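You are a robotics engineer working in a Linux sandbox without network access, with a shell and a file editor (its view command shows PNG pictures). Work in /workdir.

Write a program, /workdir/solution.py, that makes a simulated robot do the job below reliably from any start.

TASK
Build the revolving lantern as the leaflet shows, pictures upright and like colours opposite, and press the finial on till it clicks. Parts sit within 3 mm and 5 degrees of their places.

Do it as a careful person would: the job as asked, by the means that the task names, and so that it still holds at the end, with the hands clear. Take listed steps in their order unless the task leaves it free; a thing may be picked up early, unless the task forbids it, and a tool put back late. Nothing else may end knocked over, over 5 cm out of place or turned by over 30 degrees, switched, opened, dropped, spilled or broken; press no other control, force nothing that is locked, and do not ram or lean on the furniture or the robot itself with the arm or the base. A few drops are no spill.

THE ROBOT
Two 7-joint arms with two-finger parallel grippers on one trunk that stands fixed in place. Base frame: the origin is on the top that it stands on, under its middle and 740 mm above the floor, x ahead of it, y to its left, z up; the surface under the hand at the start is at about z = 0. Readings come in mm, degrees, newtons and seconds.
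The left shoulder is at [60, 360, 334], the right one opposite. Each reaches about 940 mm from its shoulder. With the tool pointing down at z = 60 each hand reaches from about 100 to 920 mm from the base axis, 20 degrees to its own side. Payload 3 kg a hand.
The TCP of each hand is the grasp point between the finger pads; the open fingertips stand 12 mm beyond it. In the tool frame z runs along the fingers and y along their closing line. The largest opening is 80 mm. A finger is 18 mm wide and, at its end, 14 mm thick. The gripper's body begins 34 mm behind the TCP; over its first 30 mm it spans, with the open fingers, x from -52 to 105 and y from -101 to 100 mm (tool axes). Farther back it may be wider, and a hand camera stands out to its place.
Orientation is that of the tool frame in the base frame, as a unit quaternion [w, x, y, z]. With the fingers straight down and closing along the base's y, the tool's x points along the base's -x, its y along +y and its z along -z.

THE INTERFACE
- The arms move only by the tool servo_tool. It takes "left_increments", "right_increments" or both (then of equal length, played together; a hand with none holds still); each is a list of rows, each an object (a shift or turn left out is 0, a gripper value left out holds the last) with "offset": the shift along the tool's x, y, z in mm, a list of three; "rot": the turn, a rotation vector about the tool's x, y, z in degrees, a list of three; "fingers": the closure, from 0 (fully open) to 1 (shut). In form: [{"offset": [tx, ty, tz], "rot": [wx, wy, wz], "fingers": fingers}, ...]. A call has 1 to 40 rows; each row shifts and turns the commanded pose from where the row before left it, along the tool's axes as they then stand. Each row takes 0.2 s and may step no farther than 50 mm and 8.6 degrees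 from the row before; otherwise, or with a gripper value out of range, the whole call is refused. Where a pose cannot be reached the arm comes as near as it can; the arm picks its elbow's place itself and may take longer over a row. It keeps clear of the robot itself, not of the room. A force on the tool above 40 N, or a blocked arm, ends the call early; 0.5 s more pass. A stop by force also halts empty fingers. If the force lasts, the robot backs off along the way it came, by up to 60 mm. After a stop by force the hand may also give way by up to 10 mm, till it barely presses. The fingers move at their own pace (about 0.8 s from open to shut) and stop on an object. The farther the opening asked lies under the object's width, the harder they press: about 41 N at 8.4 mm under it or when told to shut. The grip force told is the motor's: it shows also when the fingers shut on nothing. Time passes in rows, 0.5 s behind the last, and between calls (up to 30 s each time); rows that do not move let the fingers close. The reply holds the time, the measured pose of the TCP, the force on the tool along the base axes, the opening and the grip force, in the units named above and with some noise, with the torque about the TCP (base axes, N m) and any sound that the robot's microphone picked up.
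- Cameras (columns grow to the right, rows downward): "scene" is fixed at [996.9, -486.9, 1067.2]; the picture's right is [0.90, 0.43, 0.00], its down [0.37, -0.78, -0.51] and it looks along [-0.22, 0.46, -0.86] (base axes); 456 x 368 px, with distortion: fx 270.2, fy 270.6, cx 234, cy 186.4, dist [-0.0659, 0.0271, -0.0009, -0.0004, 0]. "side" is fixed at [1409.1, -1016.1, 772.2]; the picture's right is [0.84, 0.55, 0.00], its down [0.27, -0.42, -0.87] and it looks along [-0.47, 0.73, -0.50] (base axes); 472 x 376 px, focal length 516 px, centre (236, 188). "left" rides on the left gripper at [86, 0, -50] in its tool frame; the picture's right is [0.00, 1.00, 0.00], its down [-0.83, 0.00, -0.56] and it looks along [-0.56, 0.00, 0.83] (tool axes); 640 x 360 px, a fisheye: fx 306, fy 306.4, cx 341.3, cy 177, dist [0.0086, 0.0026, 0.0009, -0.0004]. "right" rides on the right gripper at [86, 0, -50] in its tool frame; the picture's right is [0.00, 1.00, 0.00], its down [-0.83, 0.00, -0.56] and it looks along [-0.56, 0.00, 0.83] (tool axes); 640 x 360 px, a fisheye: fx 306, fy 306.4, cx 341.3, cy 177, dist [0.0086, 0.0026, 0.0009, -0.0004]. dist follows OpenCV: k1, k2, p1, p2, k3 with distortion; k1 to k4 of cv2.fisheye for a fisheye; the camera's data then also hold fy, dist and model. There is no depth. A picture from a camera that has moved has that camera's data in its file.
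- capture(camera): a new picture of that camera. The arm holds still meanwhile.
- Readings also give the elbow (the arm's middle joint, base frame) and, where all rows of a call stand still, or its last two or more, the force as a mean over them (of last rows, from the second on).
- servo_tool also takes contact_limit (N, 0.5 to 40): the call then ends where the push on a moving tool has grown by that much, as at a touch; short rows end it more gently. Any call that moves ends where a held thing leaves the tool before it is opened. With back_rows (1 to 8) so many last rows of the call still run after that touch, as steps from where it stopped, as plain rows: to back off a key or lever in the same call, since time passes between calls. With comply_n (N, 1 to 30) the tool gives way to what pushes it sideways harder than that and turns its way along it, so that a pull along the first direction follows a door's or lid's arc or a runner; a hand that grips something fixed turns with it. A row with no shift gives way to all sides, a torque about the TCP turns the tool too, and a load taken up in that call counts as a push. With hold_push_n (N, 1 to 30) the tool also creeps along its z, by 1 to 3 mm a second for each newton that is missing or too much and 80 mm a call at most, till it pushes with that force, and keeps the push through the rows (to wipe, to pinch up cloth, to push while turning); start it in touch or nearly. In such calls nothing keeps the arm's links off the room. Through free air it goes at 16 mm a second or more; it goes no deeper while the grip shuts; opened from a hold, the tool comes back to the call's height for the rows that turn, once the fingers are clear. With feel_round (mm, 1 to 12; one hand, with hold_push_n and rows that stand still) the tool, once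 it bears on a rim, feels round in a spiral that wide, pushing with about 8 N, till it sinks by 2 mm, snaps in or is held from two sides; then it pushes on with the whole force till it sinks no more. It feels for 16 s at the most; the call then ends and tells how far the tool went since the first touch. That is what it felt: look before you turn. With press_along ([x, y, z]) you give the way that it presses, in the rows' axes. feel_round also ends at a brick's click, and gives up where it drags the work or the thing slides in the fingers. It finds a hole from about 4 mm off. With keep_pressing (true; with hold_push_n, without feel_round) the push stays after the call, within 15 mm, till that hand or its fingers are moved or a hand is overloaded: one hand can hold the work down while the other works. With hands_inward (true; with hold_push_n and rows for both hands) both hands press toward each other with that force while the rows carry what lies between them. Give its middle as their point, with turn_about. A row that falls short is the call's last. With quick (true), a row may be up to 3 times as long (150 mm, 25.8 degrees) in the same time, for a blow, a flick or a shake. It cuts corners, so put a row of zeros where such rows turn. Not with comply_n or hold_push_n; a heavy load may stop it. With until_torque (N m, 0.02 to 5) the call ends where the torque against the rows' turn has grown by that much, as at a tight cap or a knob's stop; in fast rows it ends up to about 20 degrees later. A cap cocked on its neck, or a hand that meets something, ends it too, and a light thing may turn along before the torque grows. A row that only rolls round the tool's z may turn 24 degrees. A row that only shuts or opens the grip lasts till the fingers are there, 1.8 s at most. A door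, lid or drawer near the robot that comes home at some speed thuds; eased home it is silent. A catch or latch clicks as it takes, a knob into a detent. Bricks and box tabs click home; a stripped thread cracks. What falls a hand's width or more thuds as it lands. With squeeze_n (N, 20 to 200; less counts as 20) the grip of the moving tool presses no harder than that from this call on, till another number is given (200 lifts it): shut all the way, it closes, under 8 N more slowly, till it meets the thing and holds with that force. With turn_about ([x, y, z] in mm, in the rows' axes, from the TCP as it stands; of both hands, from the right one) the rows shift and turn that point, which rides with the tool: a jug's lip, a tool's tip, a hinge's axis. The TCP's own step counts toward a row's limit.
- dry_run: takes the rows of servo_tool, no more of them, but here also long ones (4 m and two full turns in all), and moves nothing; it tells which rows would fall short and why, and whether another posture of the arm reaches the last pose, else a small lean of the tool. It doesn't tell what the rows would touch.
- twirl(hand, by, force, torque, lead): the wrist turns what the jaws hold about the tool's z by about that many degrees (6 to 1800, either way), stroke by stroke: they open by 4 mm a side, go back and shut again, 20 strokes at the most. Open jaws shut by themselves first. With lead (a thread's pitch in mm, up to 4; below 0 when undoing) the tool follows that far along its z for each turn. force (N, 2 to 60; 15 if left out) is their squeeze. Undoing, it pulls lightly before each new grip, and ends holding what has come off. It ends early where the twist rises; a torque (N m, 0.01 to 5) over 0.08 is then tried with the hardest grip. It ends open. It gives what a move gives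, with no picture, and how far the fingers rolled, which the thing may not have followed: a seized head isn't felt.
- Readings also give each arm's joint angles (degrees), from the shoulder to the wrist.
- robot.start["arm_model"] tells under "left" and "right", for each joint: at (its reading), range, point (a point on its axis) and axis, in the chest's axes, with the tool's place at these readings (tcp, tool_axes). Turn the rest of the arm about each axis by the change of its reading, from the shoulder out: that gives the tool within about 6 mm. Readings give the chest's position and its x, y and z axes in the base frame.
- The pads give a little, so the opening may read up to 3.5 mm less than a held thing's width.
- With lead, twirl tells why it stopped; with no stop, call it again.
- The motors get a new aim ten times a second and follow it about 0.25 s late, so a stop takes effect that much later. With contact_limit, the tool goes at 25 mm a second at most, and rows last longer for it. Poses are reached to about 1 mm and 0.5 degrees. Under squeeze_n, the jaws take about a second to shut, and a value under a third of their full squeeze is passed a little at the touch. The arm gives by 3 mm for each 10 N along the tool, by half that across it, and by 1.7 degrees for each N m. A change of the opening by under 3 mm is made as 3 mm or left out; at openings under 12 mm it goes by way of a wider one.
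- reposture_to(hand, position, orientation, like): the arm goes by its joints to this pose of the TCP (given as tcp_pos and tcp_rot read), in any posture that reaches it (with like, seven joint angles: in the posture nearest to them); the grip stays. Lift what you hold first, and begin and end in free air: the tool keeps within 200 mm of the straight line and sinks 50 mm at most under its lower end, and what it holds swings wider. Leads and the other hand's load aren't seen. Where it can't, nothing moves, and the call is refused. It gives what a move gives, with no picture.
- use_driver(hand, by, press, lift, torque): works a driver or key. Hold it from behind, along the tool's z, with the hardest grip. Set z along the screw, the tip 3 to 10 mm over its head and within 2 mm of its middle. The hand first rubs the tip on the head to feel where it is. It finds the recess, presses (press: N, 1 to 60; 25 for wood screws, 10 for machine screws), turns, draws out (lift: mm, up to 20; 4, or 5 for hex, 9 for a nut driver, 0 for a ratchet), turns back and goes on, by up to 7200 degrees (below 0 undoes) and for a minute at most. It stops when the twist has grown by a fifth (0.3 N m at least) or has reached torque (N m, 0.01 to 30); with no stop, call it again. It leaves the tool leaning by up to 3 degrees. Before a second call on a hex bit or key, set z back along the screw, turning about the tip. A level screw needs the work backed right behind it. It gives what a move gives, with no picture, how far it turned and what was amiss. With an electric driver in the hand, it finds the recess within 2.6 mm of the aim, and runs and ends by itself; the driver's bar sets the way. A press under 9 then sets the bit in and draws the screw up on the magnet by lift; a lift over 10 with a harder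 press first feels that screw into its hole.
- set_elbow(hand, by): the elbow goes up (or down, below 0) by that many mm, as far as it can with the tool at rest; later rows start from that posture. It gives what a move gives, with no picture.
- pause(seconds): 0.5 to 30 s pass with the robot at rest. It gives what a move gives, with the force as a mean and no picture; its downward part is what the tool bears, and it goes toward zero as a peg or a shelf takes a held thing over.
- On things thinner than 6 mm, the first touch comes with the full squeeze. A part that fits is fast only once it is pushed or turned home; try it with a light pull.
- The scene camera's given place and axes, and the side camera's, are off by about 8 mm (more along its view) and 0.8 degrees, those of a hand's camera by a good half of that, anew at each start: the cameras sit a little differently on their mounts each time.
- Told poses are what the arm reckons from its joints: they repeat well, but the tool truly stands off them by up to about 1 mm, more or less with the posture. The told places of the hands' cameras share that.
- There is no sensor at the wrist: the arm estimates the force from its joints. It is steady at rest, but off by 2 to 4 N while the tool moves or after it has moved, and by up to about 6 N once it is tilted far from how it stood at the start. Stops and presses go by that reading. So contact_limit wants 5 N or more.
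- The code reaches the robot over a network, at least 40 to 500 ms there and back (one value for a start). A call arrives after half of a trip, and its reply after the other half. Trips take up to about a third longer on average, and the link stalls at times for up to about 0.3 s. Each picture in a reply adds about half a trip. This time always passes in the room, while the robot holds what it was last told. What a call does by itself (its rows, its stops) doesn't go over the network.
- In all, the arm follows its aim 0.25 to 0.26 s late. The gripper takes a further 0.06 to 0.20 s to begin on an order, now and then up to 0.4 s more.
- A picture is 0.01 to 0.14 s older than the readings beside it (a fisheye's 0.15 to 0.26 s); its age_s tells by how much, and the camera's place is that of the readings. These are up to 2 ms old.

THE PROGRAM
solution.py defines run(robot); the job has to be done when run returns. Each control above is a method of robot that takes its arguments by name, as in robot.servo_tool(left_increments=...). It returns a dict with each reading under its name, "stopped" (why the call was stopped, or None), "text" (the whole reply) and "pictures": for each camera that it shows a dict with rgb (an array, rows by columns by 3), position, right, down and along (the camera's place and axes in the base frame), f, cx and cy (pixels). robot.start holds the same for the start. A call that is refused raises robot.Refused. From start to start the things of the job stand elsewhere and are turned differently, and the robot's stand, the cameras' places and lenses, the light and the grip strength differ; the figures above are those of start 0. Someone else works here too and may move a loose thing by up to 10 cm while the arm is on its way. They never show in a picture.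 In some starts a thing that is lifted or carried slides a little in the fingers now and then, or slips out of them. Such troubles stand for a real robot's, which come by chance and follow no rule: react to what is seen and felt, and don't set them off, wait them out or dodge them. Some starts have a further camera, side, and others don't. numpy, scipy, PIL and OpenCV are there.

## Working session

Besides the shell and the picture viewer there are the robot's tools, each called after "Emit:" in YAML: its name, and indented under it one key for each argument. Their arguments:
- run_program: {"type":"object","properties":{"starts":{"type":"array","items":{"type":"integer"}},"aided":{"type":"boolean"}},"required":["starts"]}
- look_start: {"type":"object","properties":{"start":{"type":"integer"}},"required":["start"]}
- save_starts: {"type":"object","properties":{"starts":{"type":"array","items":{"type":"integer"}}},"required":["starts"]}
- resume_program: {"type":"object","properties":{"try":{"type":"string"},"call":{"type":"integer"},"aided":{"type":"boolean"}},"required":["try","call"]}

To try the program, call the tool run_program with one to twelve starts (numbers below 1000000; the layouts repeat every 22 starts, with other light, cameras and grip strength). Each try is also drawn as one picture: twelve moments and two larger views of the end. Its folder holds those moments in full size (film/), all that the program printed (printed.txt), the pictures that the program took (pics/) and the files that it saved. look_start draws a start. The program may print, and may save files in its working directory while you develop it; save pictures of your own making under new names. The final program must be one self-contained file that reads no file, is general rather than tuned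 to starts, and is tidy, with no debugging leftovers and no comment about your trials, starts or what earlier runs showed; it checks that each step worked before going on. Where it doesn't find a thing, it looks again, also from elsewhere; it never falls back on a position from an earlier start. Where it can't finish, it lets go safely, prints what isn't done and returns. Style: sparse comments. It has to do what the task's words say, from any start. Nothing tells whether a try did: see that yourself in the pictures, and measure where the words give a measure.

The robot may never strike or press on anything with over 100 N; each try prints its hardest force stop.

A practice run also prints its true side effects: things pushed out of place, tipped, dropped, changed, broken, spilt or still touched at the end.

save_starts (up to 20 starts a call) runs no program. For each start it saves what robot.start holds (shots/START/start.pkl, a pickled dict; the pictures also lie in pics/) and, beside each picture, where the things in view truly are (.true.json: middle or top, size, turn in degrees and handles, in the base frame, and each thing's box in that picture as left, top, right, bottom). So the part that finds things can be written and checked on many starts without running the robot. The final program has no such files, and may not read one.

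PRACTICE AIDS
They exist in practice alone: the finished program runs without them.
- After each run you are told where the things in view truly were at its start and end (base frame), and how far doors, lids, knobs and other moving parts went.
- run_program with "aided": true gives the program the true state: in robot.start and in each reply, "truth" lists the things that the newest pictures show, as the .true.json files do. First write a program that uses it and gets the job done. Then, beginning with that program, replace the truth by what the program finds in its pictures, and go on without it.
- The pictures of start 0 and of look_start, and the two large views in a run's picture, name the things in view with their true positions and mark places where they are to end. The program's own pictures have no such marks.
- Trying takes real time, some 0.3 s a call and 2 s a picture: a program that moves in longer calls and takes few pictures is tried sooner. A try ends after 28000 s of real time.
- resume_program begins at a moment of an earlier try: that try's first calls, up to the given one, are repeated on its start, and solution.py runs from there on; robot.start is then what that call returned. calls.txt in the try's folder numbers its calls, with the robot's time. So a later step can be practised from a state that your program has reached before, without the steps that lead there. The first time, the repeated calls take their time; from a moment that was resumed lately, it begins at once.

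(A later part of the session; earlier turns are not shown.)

```bash
cd /workdir && cat src/a_geom.py src/b_arm.py src/c_parts.py
```

```text
"""Builds the revolving lantern with two arms and their hand cameras (mm, degrees, base frame)."""
import itertools
from collections import namedtuple

import cv2
import numpy as np
from scipy.optimize import least_squares
from scipy.spatial.transform import Rotation

HANDS = ('right', 'left')
OTHER = {'right': 'left', 'left': 'right'}
UP = np.array([0., 0., 1.])


class Failed(Exception):
    """A step could not be done."""


class Refusal(Failed):
    """The robot would not make a move."""


class NoWay(Failed):
    """No clear way leads to a pose."""


class Lost(Failed):
    """A thing was searched for in vain."""


class Missing(Failed):
    """A thing is not where it should be."""

    def __init__(self, name, how='is not where it was'):
        super().__init__(f'the {kind_of(name)} {how}')
        self.name = name


# ---------------------------------------------------------------- poses

def pose(x=0., y=0., z=0., yaw=0., pitch=0., roll=0.):
    T = np.eye(4)
    T[:3, :3] = Rotation.from_euler('ZYX', [yaw, pitch, roll], degrees=True).as_matrix()
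    T[:3, 3] = x, y, z
    return T


def twist(d):
    T = np.eye(4)
    T[:3, :3] = Rotation.from_rotvec(d[3:], degrees=True).as_matrix()
    T[:3, 3] = d[:3]
    return T


def moved(T, shift):
    T = np.array(T)
    T[..., :3, 3] += shift
    return T


def apply(T, points):
    return np.asarray(points, float) @ T[:3, :3].T + T[:3, 3]


def inv(T):
    return np.linalg.inv(T)


def unit(v):
    return v / (np.linalg.norm(v, axis=-1, keepdims=True) + 1e-12)


def dot(a, b):
    return (a * b).sum(-1)


def yaw_of(T):
    return np.degrees(np.arctan2(T[1, 0], T[0, 0]))


def lean_of(T):
    return np.degrees(np.arccos(np.clip(T[2, 2], -1, 1)))


def rotvec(R):
    return Rotation.from_matrix(R).as_rotvec(degrees=True)


def tool_pose(point, heading, tilt=0., spin=0.):
    """Fingers leaning by tilt toward heading; with no spin the camera rides on the upper side."""
    return pose(*point, heading, 180 - tilt) @ pose(yaw=180 + spin)


# ---------------------------------------------------------------- arm model

LINKS = ((0, 0, 0), (0, 0, -90), (0, 316, 90), (82.5, 0, 90), (-82.5, 384, -90), (0, 0, 90), (88, 0, 90))
TOOL_LENGTH = 207.
STRAIGHT_ELBOW = np.arctan2(82.5, 316) + np.arctan2(82.5, 384)


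class Arm:
    def __init__(self, hand, chest):
        self.hand = hand
        s = self.side = 1 if hand == 'right' else -1
        self.shoulder = np.array(chest, float) + [60, -360 * s, 0]
        self.signs = np.array([s, 1, s, -1, s, -1, s])
        self.zero = np.array([0, 0, 0, 0, 0, 180, 0])
        self.low = np.radians([-156, -92, -156, -166, -156, 10, -45 * s - 154])
        self.high = np.radians([156, 92, 156, -35, 156, 200, -45 * s + 154])
        # Balls (x, y, z, radius) that cover the links, by the frame that they ride on.
        self.link_balls = {
            2: [(0, 0, -190, 75), (0, 0, -100, 75), (40, 0, -20, 85)],
            3: [(0, 0, 45, 75), (0, 0, -45, 75), (-70, 50, 0, 78)],
            4: [(0, 0, -275, 64), (0, 0, -228, 64), (0, 60 * s, -185, 44), (0, 80 * s, -150, 37),
                (0, 85 * s, -120, 36), (0, 85 * s, -90, 37), (0, 85 * s, -55, 44), (0, 82 * s, 0, 57),
                (0, 38 * s, 0, 57), (0, -6 * s, 0, 57)],
            7: [(0, 0, -228, 54), (0, 0, -190, 54)]}
        body = [(x, y, -46, 15) for x in (-11, 11) for y in np.linspace(-90, 90, 13)]
        body += [(0, y, -70, 27) for y in np.linspace(-79, 79, 9)]
        body += [(0, y, -90, 28) for y in np.linspace(-77, 77, 7)]
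        body += [(x, y, -62, 18) for x in (-16, 16) for y in (-30, -10, 10, 30)]
        body += [(-42, y, z, 14) for y in (-8, 8) for z in (-53, -71)]
        body += [(x, y, z, 15) for x in (85, 100) for y in (-7, 7) for z in (-58, -73)]
        body += [(40, 0, -88, 20), (62, 0, -80, 20), (0, 0, -128, 50), (0, 0, -155, 50),
                 (0, -68 * s, -134, 33), (0, 65 * s, -120, 18), (0, 90 * s, -120, 18)]
        self.body_balls = np.array(body, float)

    def from_readings(self, angles):
        return np.radians(self.zero + self.signs * np.array(angles, float))

    def to_readings(self, q):
        return ((np.degrees(q) - self.zero) * self.signs).tolist()

    def frames(self, q):
        q = np.atleast_2d(q)
        T, out = moved(np.eye(4), self.shoulder), []
        for (a, d, alpha), angle in zip(LINKS, q.T):
            turn = np.tile(np.eye(4), (len(q), 1, 1))
            turn[:, 0, 0] = turn[:, 1, 1] = np.cos(angle)
            turn[:, 1, 0] = np.sin(angle)
            turn[:, 0, 1] = -turn[:, 1, 0]
            turn[:, 2, 3] = d
            T = T @ pose(a, roll=alpha) @ turn
            out.append(T)
        return np.stack(out + [T @ pose(z=TOOL_LENGTH, yaw=180)], 1)

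    def allows(self, q):
        return ((q > self.low) & (q < self.high)).all(-1)

    def may_reach(self, T):
        flange = T[:, :3, 3] - TOOL_LENGTH * T[:, :3, 2] - self.shoulder
        along = dot(flange, T[:, :3, 2])
        return np.hypot(np.sqrt(np.abs(dot(flange, flange) - along**2)) - 88, along) < 718

    def solve(self, T, swivel):
        """Joints for tool poses T with the elbow swung sideways by swivel; nan where out of reach."""
        upper, fore = np.hypot(316, 82.5), np.hypot(384, 82.5)
        axis = T[:, :3, 2]
        flange = T[:, :3, 3] - TOOL_LENGTH * axis - self.shoulder
        forearm = unit(flange) - .5 * UP
        swivel = np.radians(swivel)[:, None]
        for _ in range(12):
            wrist = flange - 88 * unit(forearm - dot(forearm, axis)[:, None] * axis)
            d = np.linalg.norm(wrist, axis=1, keepdims=True)
            u = wrist / d
            across = unit(np.cross(UP, u))
            v = np.cos(swivel) * np.cross(u, across) + np.sin(swivel) * across
            rise = np.arccos(np.clip((upper**2 + d**2 - fore**2) / (2 * upper * d), -1, 1)) + np.arctan2(82.5, 316)
            fall = np.arccos(np.clip((fore**2 + d**2 - upper**2) / (2 * fore * d), -1, 1)) + np.arctan2(82.5, 384)
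            forearm = np.cos(fall) * u - np.sin(fall) * v
        z3, x3 = np.cos(rise) * u + np.sin(rise) * v, np.sin(rise) * u - np.cos(rise) * v
        back = np.where(dot(z3[:, :2], u[:, :2]) < 0, -1, 1)
        q = np.zeros((len(T), 7))
        q[:, 0] = np.arctan2(back * z3[:, 1], back * z3[:, 0])
        q[:, 1] = back * np.arccos(z3[:, 2])
        local = np.einsum('nji,nj->ni', self.frames(q)[:, 2, :3, :3], x3)
        q[:, 2] = np.arctan2(local[:, 1], local[:, 0])
        q[:, 3] = -(rise + fall)[:, 0]
        R = self.frames(q)[:, 3, :3, :3].transpose(0, 2, 1) @ T[:, :3, :3]
        q[:, 4] = np.arctan2(-R[:, 2, 2], R[:, 0, 2])
        q[:, 5] = np.arccos(np.clip(-R[:, 1, 2], -1, 1))
        middle = (self.low[6] + self.high[6]) / 2
        q[:, 6] = (np.arctan2(R[:, 1, 1], -R[:, 1, 0]) - middle + np.pi) % (2 * np.pi) - np.pi + middle
        miss = np.linalg.norm(self.frames(q)[:, 7, :3, 3] - T[:, :3, 3], axis=1)
        q[(miss > .5) | ~self.allows(q)] = np.nan
        return q

    def follow(self, q, T, steps):
        """Joints after a straight servo move from q to the tool poses T; nan where it falls short."""
        lost = np.isnan(q[:, 0])
        q = np.where(lost[:, None], (self.low + self.high) / 2, q)
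        for left in list(range(steps, 0, -1)) + [1]:
            F = self.frames(q)
            axes, tcp = F[:, :7, :3, 2], F[:, 7, :3, 3]
            J = np.concatenate([np.cross(axes, tcp[:, None] - F[:, :7, :3, 3]) / 300, axes], 2)
            turn = np.radians(rotvec(T[:, :3, :3] @ F[:, 7, :3, :3].transpose(0, 2, 1)))
            error = np.hstack([(T[:, :3, 3] - tcp) / 300, turn])[..., None] / left
            q = q + (J @ np.linalg.solve(J.transpose(0, 2, 1) @ J + 1e-5 * np.eye(6), error))[..., 0]
            lost |= ~self.allows(q)
        q[lost | (np.abs(error).max((1, 2)) > .02)] = np.nan
        return q

    def hand_balls(self, gap):
        rows = [(x, 7, z, 6.5) for x in (-3, 3) for z in (5.5, -3)] + [(0, 11, -14, 10), (0, 15, -26, 11)]
        fingers = [(x, s * (gap / 2 + y), z, r) for x, y, z, r in rows for s in (-1, 1)]
        return np.vstack([fingers, self.body_balls])

    def balls(self, q, tool_balls=None):
        F = self.frames(q)
        parts = list(self.link_balls.items()) + ([] if tool_balls is None else [(7, tool_balls)])
        return np.concatenate([placed_balls(F[:, i], np.array(b, float)) for i, b in parts], 1)


def placed_balls(T, balls):
    centres = balls[:, :3] @ T[:, :3, :3].transpose(0, 2, 1) + T[:, None, :3, 3]
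    return np.concatenate([centres, np.broadcast_to(balls[:, 3:], centres.shape[:2] + (1,))], 2)


Solid = namedtuple('Solid', 'form pose half paint')


def clearances(solids, balls, cap=60.):
    """Gap between each ball (x, y, z, radius) and the nearest solid."""
    flat = np.ascontiguousarray(balls.reshape(-1, 4).T, np.float32)
    best = np.full(flat.shape[1], cap, np.float32)
    low, high = (flat[:3] - flat[3]).min(1, initial=1e6) - cap, (flat[:3] + flat[3]).max(1, initial=-1e6) + cap
    for s in solids:
        R, origin = s.pose[:3, :3].astype(np.float32), s.pose[:3, 3:].astype(np.float32)
        extent = np.abs(R) @ s.half
        if (origin[:, 0] + extent < low).any() or (origin[:, 0] - extent > high).any():
            continue
        d = np.abs(R.T @ (flat[:3] - origin)) - s.half[:, None].astype(np.float32)
        near = np.flatnonzero(np.maximum(np.maximum(d[0], d[1]), d[2]) - flat[3] < best)
        r = 0 if s.form == 'box' else s.half[0]
        x, y, z = d[0, near] + r, d[1, near] + r, d[2, near]
        side = np.hypot(np.maximum(x, 0), np.maximum(y, 0)) + np.minimum(np.maximum(x, y), 0) - r
        full = np.hypot(np.maximum(side, 0), np.maximum(z, 0)) + np.minimum(np.maximum(side, z), 0)
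        if s.form == 'ball':
            full = np.sqrt(x * x + y * y + (z + r)**2) - r
        best[near] = np.minimum(best[near], full - flat[3, near])
    return best.reshape(balls.shape[:-1])


def cast(solids, eye, rays):
    """Distance along each ray to each solid; inf where it misses."""
    out = np.full((len(solids), len(rays)), np.inf)
    for row, s in zip(out, solids):
        o, d = (eye - s.pose[:3, 3]) @ s.pose[:3, :3], rays @ s.pose[:3, :3] + 1e-12
        enter, leave = ((-np.sign(d) * s.half - o) / d).max(1), ((np.sign(d) * s.half - o) / d).min(1)
        if s.form != 'box':
            n = 2 if s.form == 'rod' else 3
            a, b = dot(d[:, :n], d[:, :n]), d[:, :n] @ o[:n]
            root = b * b - a * (o[:n] @ o[:n] - s.half[0]**2)
            half = np.sign(root) * np.sqrt(np.abs(root))
            enter, leave = np.maximum(enter, (-b - half) / a), np.minimum(leave, (-b + half) / a)
        hit = (enter < leave) & (enter > 0)
        row[hit] = enter[hit]
    return out


# ---------------------------------------------------------------- parts

def box(hx, hy, z0, z1, x=0., y=0., paint=None):
    return Solid('box', pose(x, y, (z0 + z1) / 2), np.array([hx, hy, (z1 - z0) / 2]), paint)


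def rod(r, z0, z1, paint=None):
    return box(r, r, z0, z1, paint=paint)._replace(form='rod')


def ball(r, z, paint=None):
    return box(r, r, z - r, z + r, paint=paint)._replace(form='ball')


def slope(x0, z0, x1, z1, half_width, paint=None):
    T = pose((x0 + x1) / 2, 0, (z0 + z1) / 2, pitch=np.degrees(np.arctan2(x1 - x0, z1 - z0)))
    return Solid('box', T, np.array([2, half_width, np.hypot(x1 - x0, z1 - z0) / 2]), paint)


CORNERS = ((53, 53), (-53, 53), (-53, -53), (53, -53))
POST_SLOTS = (-40, 0, 40, 80)
PANEL_SLOTS = (-55.5, -18.5, 18.5, 55.5)

# A part has its origin in the middle of its lowest face; the outlines of painted solids are looked for.
SHAPES = {
    'base': [box(70, 70, 0, 18, paint='lacquer'), rod(24.5, 18, 21.8, 'lacquer'), rod(24.5, 21.8, 22, 'gold')]
    + [box(4.5, 4.5, 18, 18.05, x, y, 'dark') for x, y in CORNERS],
    'light': [rod(20, 0, 16.5), rod(20, 16.5, 18, 'ivory'), rod(3.3, 18, 18.05, 'dark')],
    'spindle': [rod(3, 0, 81, 'wood'), rod(7, 12, 27, 'wood')],
    'drum': [rod(34, 0, 54), rod(33, 54, 54.1, 'fan'), rod(7, 54, 72, 'red')],
    'post': [box(4, 4, 5, 127, paint='wood'), box(3, 3, 1, 131, paint='vague'), box(2, 2, 0, 132, paint='wood'),
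             box(7.8, 7.8, 11, 121, paint='wood')],
    'panel': [box(48, 2, 0, 109, paint='print'), box(48, 2, 108.9, 109.05, paint='red')],
    'frame': [box(70, 16.85, 0, 12, 0, s, 'lacquer') for s in (-53.15, 53.15)]
    + [box(16.85, 70, 0, 12, s, 0, 'lacquer') for s in (-53.15, 53.15)]
    + [box(4.8, 4.8, 12, 12.05, x, y, 'dark') for x, y in CORNERS],
    'roof': [box(35, 35, 0, 10), box(63, 63, 10, 12.8, paint='green'), box(50, 50, 12, 19, paint='vague'),
             box(31, 31, 19, 29, paint='vague'), box(13, 13, 35.5, 53, paint='red'), rod(2.9, 53, 61, 'gold')],
    'finial': [ball(9.6, 9.65, 'wood'), ball(6.1, 22.7, 'wood'), rod(9.1, 0, 2.5, 'wood'), rod(10.2, 3, 10, 'wood')],
    'post stand': [box(100, 30, 0, 18, paint='wood')],
    'panel stand': [box(45, 75, 0, 26, paint='wood')],
    'unknown': [box(260, 1200, 0, 270, 700)],
    'leaflet': [slope(95, 1, -55, 264, 210, 'paper'), slope(-94, 0, -57, 262, 128),
                box(96, 210, 0, 4, paint='paper')],
}
# Flat marks that are looked for as well.
MARKS = {'panel': [mark for y in (-2, 2) for s in (-1, 1) for mark in (
             box(0, 0, 5.2, 103.8, 40.7 * s, y, 'line'), box(40.7, 0, *[54.5 + 49.3 * s] * 2, 0, y, 'line'))],
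         'finial': [rod(3.2, -.05, 0, 'black')]}
LOOKS = {kind: shape + MARKS.get(kind, []) for kind, shape in SHAPES.items()}


def kind_of(name):
    return name.split('#')[0]


def placed(T, solids):
    return [s._replace(pose=T @ s.pose) for s in solids]


def solids_of(name, T):
    return placed(T, SHAPES[kind_of(name)])
```

```bash
cd /workdir && cat src/h_plan.py src/i_body.py src/g_scene.py
```

```text
# ---------------------------------------------------------------- planning

SWIVELS = np.arange(-60, 61, 15.)
FINGER_BALLS = 12


def cover(solids, radius=8.):
    """Balls that fill the given solids."""
    balls = []
    for s in solids:
        r = min(radius, max(s.half.min(), 4))
        inner = np.maximum(s.half - r, 0)
        points = grid(*(np.linspace(-h, h, int(np.ceil(h / 9)) + 1) for h in inner))
        if s.form != 'box':
            points[:, :2] *= np.minimum(1, inner[0] / (np.hypot(*points[:, :2].T) + 1e-9))[:, None]
        balls.append(np.c_[apply(s.pose, points), np.full(len(points), r)])
    return np.vstack(balls)


def rate(arm, poses, ways, gap, solids, now):
    """How well the arm goes straight from each tool pose along each of the ways, and the joints at the first way's end.

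    The score is 0 where the arm falls short or touches a solid."""
    scores, starts = np.zeros(len(poses)), np.zeros((len(poses), 7))
    ways = np.array([np.broadcast_to(way, (len(poses), 3)) for way in ways])
    steps = (np.linalg.norm(ways, axis=2).max(1) // 25).astype(int) + 1
    level_jaws = np.abs(poses[:, 2, 1]) < .2
    index, room = np.flatnonzero(level_jaws & arm.may_reach(poses)), np.full(len(poses), 30.)
    for way, t in [(ways[0], 0)] + [(way, (i + 1) / n) for way, n in zip(ways, steps) for i in range(n)]:
        gaps = clearances(solids, placed_balls(moved(poses[index], t * way[index]), arm.hand_balls(gap)), 15)
        body = np.where(gaps[:, :FINGER_BALLS].min(1) > .5, gaps[:, FINGER_BALLS:].min(1), 0)
        room[index] = np.minimum(room[index], 2 * body)
        index = index[room[index] > 0]
    if not len(index):
        return scores, starts
    index, swivel = np.repeat(index, len(SWIVELS)), np.tile(SWIVELS, len(index))
    room, joints = room[index], arm.solve(poses[index], swivel)[None]
    for leg in range(len(ways) + 1):
        if leg:
            goals = moved(poses[index], ways[leg - 1, index])
            joints = np.concatenate([joints, arm.follow(joints[0], goals, steps[leg - 1])[None]])
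        keep = ~np.isnan(joints[leg, :, 0])
        if keep.any():
            room[keep] = np.minimum(room[keep], clearances(solids, arm.balls(joints[leg, keep]), 30).min(1))
        keep &= room > 0
        if not keep.any():
            return scores, starts
        index, swivel, room, joints = index[keep], swivel[keep], room[keep], joints[:, keep]
    bend = -np.degrees(joints[:, :, 3].max(0))
    ease = np.exp(-np.abs(swivel) / 250 - np.abs(joints[1] - now).max(1) / 25) * (.4 + .6 * ramp(bend, 35, 60))
    score = (1 - np.exp(-(room / 8)**1.6)) * ease
    order = np.argsort(score)
    scores[index[order]], starts[index[order]] = score[order], joints[1, order]
    return scores, starts


def waypoints(arm, start, goal, count=900):
    """Joint poses above and around the way from start to goal, the nearer ones first."""
    random, spread = np.random.default_rng(0), np.linspace(0, 1, count)[:, None]
    vias = start + random.choice([0, .25, .5, .75, 1], (count, 1), p=[.27, .14, .18, .14, .27]) * (goal - start)
    vias = np.clip(vias + random.normal(0, [.3, .3, .3, .4, .7, .7, .7], (count, 7)) * spread, arm.low, arm.high)
    aside = random.normal([-.3, 0, 0], [.4, .4, 0], (count, 3)) * random.choice([0, 1, 1], (count, 1))
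    rise = random.uniform(20, np.minimum(60 + 900 * spread, 300))
    vias = arm.follow(vias, moved(arm.frames(vias)[:, 7], rise * (UP + aside)), 4)
    return vias[~np.isnan(vias[:, 0])]


def route(arm, start, goal, tool_balls, solids, margin):
    """Joint poses that lead from start to goal in straight legs, clear of the solids; None if none do."""
    ends = np.array([start, goal])
    end_tcp = arm.frames(ends)[:, 7, :3, 3]
    end_room = clearances(solids, arm.balls(ends, tool_balls), 40).min(1)

    def free(q):
        # The margin is less near the two ends, where things may be close.
        near = np.linalg.norm(arm.frames(q)[:, 7, None, :3, 3] - end_tcp, axis=2) / 8 + end_room - 2
        return clearances(solids, arm.balls(q, tool_balls), margin + 1).min(1) > np.minimum(margin, near.min(1))

    def clear(a, b):
        q = np.linspace(a, b, int(np.abs(a - b).max() / .03) + 6)
        return free(q[2::5]).all() and free(q).all()

    def shortened(way):
        if len(way) < 3:
            return way
        k = next(k for k in range(len(way) - 1, 0, -1) if k == 1 or clear(way[0], way[k]))
        return way[:1] + shortened(way[k:])

    if clear(start, goal):
        return [start, goal]
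    # Two trees of ways grow from the ends till they share a pose.
    vias, trees = waypoints(arm, start, goal), ([[start]], [[goal]])
    for via in vias[free(vias)][:250]:
        for tree in trees:
            nearest = sorted(tree[1:], key=lambda way: np.linalg.norm(way[-1] - via) + len(way) / 4)[:2]
            for way in tree[:1] + nearest:
                if clear(way[-1], via):
                    tree.append(way + [via])
                    break
        if all(tree[-1][-1] is via for tree in trees):
            return shortened(trees[0][-1] + trees[1][-1][-2::-1])
    return None


# ---------------------------------------------------------------- moving and looking

Load = namedtuple('Load', 'name in_hand start carrier origin')
CAMERA = pose(86, 0, -50, pitch=-34)
# Tool poses (point, heading, tilt, spin) from which the right hand looks the table over; the left mirrors them.
SURVEY = (((700, -200, 390), 0, 0, -100), ((600, -330, 400), 0, -15, 180), ((720, -480, 380), 0, 0, 90),
          ((720, -160, 380), 10, 5, 100), ((790, -110, 340), 15, 25, 15), ((790, -430, 340), 0, 25, 0))
PARKING = ((520, -470, 440), 0, 0, 90)


class Body:
    """The robot with what it knows of its surroundings."""

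    def __init__(self, robot):
        self.robot, self.state = robot, robot.start
        self.arms = {hand: Arm(hand, self.state['chest position']) for hand in HANDS}
        self.scene, self.clutter = Scene(), []
        self.loads, self.aims, self.clicked = dict.fromkeys(HANDS), {}, False
        self.mounts = {hand: np.eye(4) for hand in HANDS}
        self.greys = {hand: np.full(3, 128.) for hand in HANDS}

    def call(self, control, **arguments):
        try:
            self.state = getattr(self.robot, control)(**arguments)
        except self.robot.Refused as refusal:
            raise Refusal(f'a move was refused: {refusal}')
        self.clicked |= any(sound in str(self.state.get('heard')) for sound in ('snap', 'click'))
        return self.state['stopped']

    def tool(self, hand):
        T = moved(np.eye(4), self.state[hand + '_tcp_pos'])
        T[:3, :3] = Rotation.from_quat(np.roll(self.state[hand + '_tcp_rot'], -1)).as_matrix()
        return T

    def joints(self, hand):
        return self.arms[hand].from_readings(self.state[hand + '_joint angles'])

    def gap(self, hand):
        return self.state[hand + '_finger_gap']

    def force(self, hand):
        return np.array(self.state[hand + '_ft_force'], float)

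    def held(self, hand):
        return self.tool(hand) @ self.loads[hand].in_hand

    def obstacles(self, but=(), scene=None):
        return (scene or self.scene).solids(but) + self.clutter + [TABLE, box(200, 900, 0, 130, 245)]

    def bulk(self, hand, q, margin=0.):
        """Solids that cover an arm and its hand."""
        balls = self.arms[hand].balls(q, [(0, -55, -50, 75), (0, 55, -50, 75), (50, 0, -60, 75)]).reshape(-1, 4)
        return [ball(r + margin, 0)._replace(pose=pose(x, y, z)) for x, y, z, r in balls]

    def glide(self, hand, T, speed=150., gap=None, **options):
        """Moves the tool straight to T or, with a contact limit, till it touches."""
        change = inv(self.tool(hand)) @ T
        shift, turn = change[:3, 3], rotvec(change[:3, :3])
        n = int(max(np.linalg.norm(shift) / (.2 * speed), np.linalg.norm(turn) / 6)) + 1
        rows = [{'offset': (shift @ twist(np.r_[0, 0, 0, turn * i / n])[:3, :3] / n).tolist(),
                 'rot': (turn / n).tolist()} for i in range(n)]
        if gap is not None:
            rows[0]['fingers'] = 1 - gap / 80
        for i in range(0, n, 40):
            stopped = self.call('servo_tool', **{hand + '_increments': rows[i:i + 40]}, **options)
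            if stopped and 'contact_limit' not in options:
                raise Failed(f'the {hand} arm was stopped: {stopped}')
            if stopped:
                return stopped

    def nudge(self, hand, shift, speed=150., **options):
        return self.glide(hand, moved(self.tool(hand), shift), speed, **options)

    def fingers(self, hand, gap, **options):
        self.call('servo_tool', **{hand + '_increments': [{'fingers': 1 - gap / 80}]}, **options)

    def travel(self, hand, goal):
        """Takes the arm to the joint pose by a clear way."""
        arm, load = self.arms[hand], self.loads[hand]
        balls = arm.hand_balls(self.gap(hand))
        if load:
            # It may slide down in the fingers.
            shapes = [solids_of(load.name, moved(load.in_hand, -sag * self.tool(hand)[2, :3])) for sag in (0, 14)]
            balls = np.vstack([balls, *map(cover, shapes)])
        solids, self.aims[hand] = self.obstacles() + self.bulk(OTHER[hand], self.joints(OTHER[hand])), goal
        for margin in (25, 12, 4):
            legs = route(arm, self.joints(hand), goal, balls, solids, margin)
            if legs:
                break
        else:
            raise NoWay(f'the {hand} arm finds no clear way')
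        log('ROUTE', hand, margin, len(legs) - 1)  #DEV
        # Given a long leg at once, the robot would choose a way of its own.
        for a, b in zip(legs, legs[1:]):
            for q in np.linspace(a, b, int(np.abs(b - a).max()) + 2)[1:]:
                self.swing(hand, q)

    def swing(self, hand, q, halvings=3):
        """Goes straight to a joint pose; a way that is refused as a whole is taken in halves."""
        T = self.arms[hand].frames(q)[0, 7]
        try:
            stopped = self.call('reposture_to', hand=hand, position=T[:3, 3].tolist(), like=self.arms[hand].to_readings(q),
                                orientation=np.roll(Rotation.from_matrix(T[:3, :3]).as_quat(), 1).tolist())
        except Refusal:
            log('NOTE refused', halvings)  #DEV
            if not halvings:
                raise
            self.swing(hand, (self.joints(hand) + q) / 2, halvings - 1)
            return self.swing(hand, q, halvings - 1)
        if stopped:
            raise Failed(f'the {hand} arm was stopped on its way: {stopped}')

    def posture(self, hand, point, heading, tilt, spin):
        s = self.arms[hand].side
        T = tool_pose(np.multiply(point, [1, s, 1]), heading * s, tilt, spin * s)
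        return self.arms[hand].solve(T[None], np.zeros(1))[0]

    def park(self, hand):
        q = self.posture(hand, *PARKING)
        if np.abs(q - self.joints(hand)).max() > .1:
            try:
                self.travel(hand, q)
            except NoWay:
                self.travel(OTHER[hand], self.posture(OTHER[hand], *PARKING))
                self.travel(hand, q)

    def look(self, hand, past_load=True, settle=True):
        if settle:
            self.call('pause', seconds=.5)
        view = View(self.robot.capture(camera=hand)['pictures'][hand], hand, self.tool(hand), self.gap(hand))
        view.pose = view.told @ self.mounts[hand]
        self.greys[hand] = view.balance(self.greys[hand])
        if past_load and self.loads[hand]:
            view.fingers += solids_of(self.loads[hand].name, self.held(hand))
        return view

    def survey(self):
        views = []
        for hand in HANDS:
            self.park(OTHER[hand])
            for viewpoint in SURVEY:
                self.travel(hand, self.posture(hand, *viewpoint))
                views.append(self.look(hand))
        return views

    def get_bearings(self):
        """Rises clear of the table, looks it over, sets the cameras' mounts right and finds all parts."""
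        for hand in HANDS:
            self.nudge(hand, UP * max(0, 420 - self.tool(hand)[2, 3]), 220, gap=80)
        self.scene.poses['unknown'] = pose()
        self.park('right')
        views = self.survey()
        del self.scene.poses['unknown']
        self.mounts = calibrate(views)
        for v in views:
            v.pose = v.told @ self.mounts[v.hand]
        self.scene.find_leaflets(views)
        for kind in LOOSE:
            if kind in ('base', 'finial'):
                maps = Maps(views, self.scene.solids(), y_range=(-680, 640))
            if self.scene.find(kind, views, maps) <= FOUND:
                raise Failed(f'the {kind} is nowhere to be seen')
        self.clutter = Maps(views, self.scene.solids(), (500, 920), (-560, 560)).clutter()
        return views


# ---------------------------------------------------------------- the scene

FINIAL_REST = pose(z=10.5, pitch=109) @ pose(z=-9.5)
ON_TABLE = np.array([6, 6, 0, 0, 0, 6.])
# How far a part that rests somewhere may be off its assumed pose (shifts, then turns).
PLAY = {'frame': [6, 6, 3, 5, 5, 6], 'light': [6, 6, 0, 0, 0, 0], 'drum': [6, 6, 0, 0, 0, 0],
        'finial': [6, 6, 0, 0, 0, 20], 'post': [.3, .3, 0, 1, 1, 1], 'spindle': [.3, .3, 0, 1, 1, 0],
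        'panel': [1.5, .8, 0, 2, 0, .7], 'leaflet': [10, 20, 0, 0, 0, 2]}
# Where a measurement from close by starts: what holds parts may have turned, and panels lean in their slots.
STARTS = {'panel': [pose(y=y, roll=lean) for y, lean in grid((0, -4, 4), (0, -2.5, 2.5, -5, 5))],
          **dict.fromkeys(('panel stand', 'post stand', 'base'),
                          [pose(y=y, yaw=turn) for y, turn in ((0, 0), (0, -6), (0, 6), (-4, 0), (4, 0))])}
LOOSE = ('base', 'frame', 'roof', 'post stand', 'panel stand', 'drum', 'light', 'finial')
SEATS = {'post stand': {'spindle': pose(-80, 0, 6), **{f'post#{i}': pose(x, 0, 7) for i, x in enumerate(POST_SLOTS)}},
         'panel stand': {f'panel#{i}': pose(0, y, 8) for i, y in enumerate(PANEL_SLOTS)}}
TABLE = box(1500, 1500, -50, 0)
FOUND = .25


class Scene:
    """The poses of all known things by name, and what each stands in or is built on."""

    def __init__(self):
        self.poses, self.carriers = {}, {}

    def copy(self):
        scene = Scene()
        scene.poses, scene.carriers = dict(self.poses), dict(self.carriers)
        return scene

    def riders(self, name):
        return [rider for rider, carrier in self.carriers.items() if carrier == name]

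    def solids(self, but=()):
        return [s for name, T in self.poses.items() if name not in but for s in solids_of(name, T)]

    def move(self, name, T):
        if name not in self.poses:
            for rider, seat in SEATS.get(name, {}).items():
                self.poses[rider], self.carriers[rider] = seat, name
        change = T @ inv(self.poses.get(name, np.eye(4)))
        self.poses.update({rider: change @ self.poses[rider] for rider in self.riders(name)})
        self.poses[name] = T

    def measure(self, name, views, start=None, reaches=(8, 4, 2)):
        kind, T = kind_of(name), self.poses[name] if start is None else start
        pivot = T @ inv(FINIAL_REST) if kind == 'finial' else T
        views = [v for v in views if np.linalg.norm(v.project(T[:3, 3]) - v.centre) < 400]
        if not views:
            return T, 0.
        return fit(views, LOOKS[kind], T, PLAY.get(kind, ON_TABLE), self.solids([name]), pivot, reaches)

    def pinpoint(self, name, views, start):
        offsets = STARTS.get(kind_of(name), [np.eye(4)])
        return max((self.measure(name, views, start @ offset) for offset in offsets), key=lambda f: f[1])

    def find_leaflets(self, views):
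        found = [self.measure('leaflet', views, T @ pose(yaw=facing), (12, 6, 3))
                 for _, T in Maps(views, [], (440, 720)).find('leaflet', 8) for facing in (0, 180)]
        kept = []
        for T, share in sorted(found, key=lambda f: -f[1]):
            if share > .42 and all(abs(T[1, 3] - other[1, 3]) > 420 for other in kept):
                kept.append(T)
        self.poses.update({f'leaflet#{i}': T for i, T in enumerate(kept)})
        return len(kept)

    def find(self, kind, views, maps):
        """Puts a loose part where it fits best, apart from the other things; tells how well it does."""
        best, others = (0., None), self.solids([kind] + self.riders(kind))
        for score, T in maps.find(kind, 6 if kind == 'finial' else 2):
            if score < .4 or clearances(others, np.r_[T[:2, 3], 9, 9][None])[0] < -3:
                continue
            starts = {'frame': [T @ pose(z=12), T], 'finial': [T @ FINIAL_REST, T @ pose(8, yaw=180) @ FINIAL_REST]}
            for start in starts.get(kind, [T]):
                trial = self.copy()
                trial.move(kind, start)
                found, share = trial.measure(kind, views)
                best = max(best, (share * score, found), key=lambda b: b[0])
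        if best[0] > FOUND:
            self.move(kind, best[1])
        return best[0]

    def yellowness(self, panel, views):
        points, solids = apply(self.poses[panel], grid(range(-36, 37, 6), (-2, 2), range(30, 101, 5))), self.solids()
        rgb = np.vstack([v.colours(points)[v.sees(points, solids, 1)] for v in views])
        return np.median(np.log((rgb[:, 1] + .02) / (rgb[:, 2] + .02)))
```

```bash
cd /workdir; cat dev/e9.py dev/exp.py dev/res.py dev/x3.py dev/hooks.py dev/ev.sh dev/lg.sh dev/mk.sh
```

```text
def log(*a): pass
PLAN = [(2,2,0,40),(2,3,1.5,20),(2,5,4,20)]
HAND, SEED, C, FIRST, OPEN = 'left', 5, (684,18,27.), 1.8, 14
def run(robot):
    b=Body(robot); h=HAND; g=np.random.default_rng(SEED); np.set_printoptions(precision=1,suppress=True); keep=[]
    b.nudge(h,FIRST*UP,10); b.fingers(h,26); z=b.tool(h)[2,3]
    b.nudge(h,-18*UP,15,contact_limit=6); r=b.nudge(h,-18*UP,5,contact_limit=5); print('palm',z-b.tool(h)[2,3])
    P=b.tool(h); b.nudge(h,4*UP,2)
    def shot():
        v=b.look(OTHER[h],settle=False); c=np.array(C,float); p=v.project(c); r=int(26*306/np.linalg.norm(c-v.eye))
        return cv2.GaussianBlur(cv2.getRectSubPix(v.rgb,(2*r,2*r),tuple(map(float,p))),(0,0),.7)
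    def save(*ims): keep.append(cv2.resize(np.vstack(ims)[::-1,::-1,::-1],(200,200*len(ims)))); cv2.imwrite('sheet.png',np.hstack(keep[-8:]))
    for over,more,gap,n in PLAN:
        out=[]
        for i in range(n):
            b.glide(h,moved(P,gap*UP),15); b.fingers(h,0)
            if not 4<b.gap(h)<7: print(over,more,gap,'EJECTED at',i,'gap',b.gap(h),*out); return
            d=np.r_[g.uniform(-.6,.6,2),0,g.uniform(-1,1,2),0]; c=np.array(C,float)
            b.nudge(h,5*UP,20)
            b.glide(h,moved(pose(*c)@twist(d)@pose(*-c)@P,(gap-over)*UP),15)
            F=b.force(h); b.nudge(h,-more*UP,50,gap=OPEN); F2=b.force(h); A=shot(); b.call('pause',seconds=1); B=shot(); b.nudge(h,(over+more+2-gap)*UP,2); b.call('pause',seconds=1); Z=shot()
            k=[(np.abs(X.astype(int)-Y).max(2)>28).mean() for X,Y in ((A,B),(B,Z))]
            out.append(f'{(F2-b.force(h))[2]:.0f}'+(f'!{k[0]:.2f},{k[1]:.2f}' if k[0]>.015 or k[1]>.1 else ''))
            if '!' in out[-1]: save(A,B,Z)
        print(over,more,gap,'ok',n,*out)
import sys,glob,build
open('/workdir/solution.py','w').write(build.text(sorted(glob.glob('/workdir/src/[a-i]_*.py'))+['/workdir/dev/'+sys.argv[1]])+'\n'+'\n'.join(sys.argv[2:])+'\n')
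# usage: res.py RUN TAG xfile [call]  -> solution.py that restores the checkpoint
import sys,pickle,zlib,base64,build,glob
run,tag,x=sys.argv[1:4]
d,sc,n=pickle.load(open(f'/workdir/runs/{run}/cp_{tag}.pkl','rb'))
if len(sys.argv)>4: n=int(sys.argv[4])
blob=base64.b64encode(zlib.compress(pickle.dumps((d,sc,n)))).decode()
open('/workdir/solution.py','w').write(build.text(sorted(glob.glob('/workdir/src/[a-x]_*.py'))+['/workdir/dev/hooks.py','/workdir/dev/'+x])+f'\nBLOB = {blob!r}\n')
print('try',run,'call',n)
_begin, _run = Builder.begin, run
def begin(self):
    if 'BLOB' in globals(): restore(self, BLOB)
    else:
        _begin(self); checkpoint(self, 'survey')
        log('SCENE', {n: (T[:3, 3].round(1).tolist(), round(yaw_of(T), 1)) for n, T in self.scene.poses.items()}, self.yellow)
Builder.begin = begin
def run(robot):
    try: _run(robot)
    except Exception:
        log(traceback.format_exc()); print('EXC', traceback.format_exc()[-300:])
    dump()


import pickle, time, traceback, base64, zlib
np.set_printoptions(precision=2, suppress=True, linewidth=200)
VIEWS, FITS, NCALL, LAST = [], [], [0], [0]
def log(*a): print(*a, file=open('log.txt', 'a'))
def v6(T): return np.r_[T[:3, 3], rotvec(T[:3, :3])]
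_call = Body.call
KNOWN = set()
def call(self, control, **kw):
    r = _call(self, control, **kw); NCALL[0] += 1; LAST[0] = NCALL[0]
    h = kw.get('hand') or ('left' if 'left_increments' in kw else 'right' if 'right_increments' in kw else getattr(self, 'lasthand', 'right'))
    self.lasthand = h
    o = {k: v for k, v in kw.items() if k not in ('hand', 'position', 'orientation', 'like', 'left_increments', 'right_increments', 'seconds')}
    extra = {k: v for k, v in self.state.items() if not k.startswith(('left_', 'right_', 'chest')) and 'joints allow' not in k and not k.startswith('stopped') and k not in ('time_s', 'text', 'stopped', 'pictures', 'truth', 'stops so far')}
    log(f"  [{NCALL[0]} {self.state['time_s']}] {control[:5]} {h[0]} {o or ''} p{self.tool(h)[:3,3]} F{self.force(h)} M{np.array(self.state[h+'_moment'])} g{self.gap(h)} {(r or '')[:75]} {('EXTRA ' + str(extra)) if extra else ''}")
    if 'like' in kw and np.abs(np.array(kw['like']) - self.state[h + '_joint angles']).max() > 6: log('NOTE posture', (np.array(kw['like']) - self.state[h + '_joint angles']).round())
    print(NCALL[0], self.state['text'], file=open('text.txt', 'a'))
    return r
Body.call = call
_look = Body.look
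def look(self, hand, *a, **k):
    v = _look(self, hand, *a, **k); NCALL[0] += 1; v.index = len(VIEWS); VIEWS.append(v); log(f'  view {v.index} {hand}'); return v
Body.look = look
_fit = fit
def fit(views, shape, T, spread, others, pivot=None, *a, **k):
    kind = ([n for n, s in [*SHAPES.items(), *LOOKS.items()] if s is shape] + ['lantern'])[0]
    X, share = _fit(views, shape, T, spread, others, pivot, *a, **k)
    if len(views) < 10 and all(hasattr(v, 'index') for v in views) and (kind != 'leaflet'):
        P = T if pivot is None else pivot
        FITS.append(([v.index for v in views], kind, T, X, share, others, spread, pivot, [tuple(s) for s in shape]))
        log(f'  fit {len(FITS)-1} {kind} v{[v.index for v in views]} share {share:.2f} d{v6(inv(P) @ X @ inv(T) @ P)} at {X[:3,3]} yaw {yaw_of(X):.1f} lean {lean_of(X):.1f}')
    return X, share
def checkpoint(self, tag):
    d = {k: v for k, v in self.__dict__.items() if k not in ('robot', 'state', 'arms', 'scene')}
    d['loads'] = {h: l and tuple(l) for h, l in self.loads.items()}; d['clutter'] = [tuple(c) for c in self.clutter]
    pickle.dump((d, self.scene.__dict__, LAST[0]), open(f'cp_{tag}.pkl', 'wb')); log(f'== {tag} call {LAST[0]} t {self.state["time_s"]}')
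def restore(self, blob):
    d, sc, NCALL[0] = pickle.loads(zlib.decompress(base64.b64decode(blob)))
    self.__dict__.update(d); self.scene.__dict__.update(sc); self.loads = {h: l and Load(*l) for h, l in d['loads'].items()}
    self.clutter = [Solid(*c) for c in self.clutter]
def dump():
    vs = [dict({k: x for k, x in v.__dict__.items() if k not in ('maps', 'image', 'fingers')}, fingers=[tuple(s) for s in v.fingers], grey=np.median((v.rgb / (v.image + 1e-6)).reshape(-1, 3)[::7], 0)) for v in VIEWS]
    fs = [f[:5] + ([tuple(s) for s in f[5]],) + f[6:] for f in FITS]
    pickle.dump((vs, fs), open('fits.pkl', 'wb'))
#!/bin/bash
# events of runs, compact
for r in "$@"; do echo "#### $r"; python - "$r" <<'PY'
import sys,re
out=[]
for i,l in enumerate(open(f'/workdir/runs/{sys.argv[1]}/log.txt'),1):
    w=l.split()
    if not w: continue
    if w[0]=='JOB': out.append(f'\n{i}:{w[1]} {w[2][0]}{w[3]} s{w[4]} t{w[6]}')
    elif w[0]=='SHORT': out.append(f'S{float(w[2]):.1f}')
    elif w[0]=='CHECK': out.append('C'+w[1]+re.sub(r'\s+',' ',l[l.index('['):l.index(']')+1]))
    elif w[0]=='NOTE' and w[1] in('witness','refused'): out.append(w[1][0]+w[2])
    elif w[0]=='PUSHED': out.append(f'P{float(w[2]):.1f}')
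    elif w[0] in('TROUBLE','DRAG','RAKE','STROKE','Traceback','NOTE'): out.append(f'<{i}:'+' '.join(w)[:75]+'>')
    elif w[0]=='ROUTE' and w[2]!='25': out.append(f'[m{w[2]}/{w[3]}]')
    elif w[0]=='carry': out.append(f'<{i}:carry>')
    elif 'EXTRA' in l and 'stopped in' not in l: out.append(f'<{i}:'+l.split('EXTRA')[1].strip()[:60]+'>')
print(' '.join(out))
PY
done
#!/bin/bash
# short log: no pauses/repos/plain servos
sed -n "${2:-1,\$}p" /workdir/runs/$1/log.txt | grep -v -E "\] (pause|repos)|^  view|servo .  p" | sed -e 's/the force on the tool changed.*//' -e "s/'contact_limit'/cl/" | cut -c1-190
#!/bin/bash
export OMP_NUM_THREADS=1 OPENBLAS_NUM_THREADS=1; cd /workdir/dev; a=(); b=(); i=0
for s in "$@"; do if (( i++ % 2 )); then b+=($s); else a+=($s); fi; done
python mock.py ${a[@]} > /tmp/a.txt 2>&1 & sleep 2; python mock.py ${b[@]} > /tmp/b.txt 2>&1; wait; cat /tmp/a.txt /tmp/b.txt | sort -n -s
```

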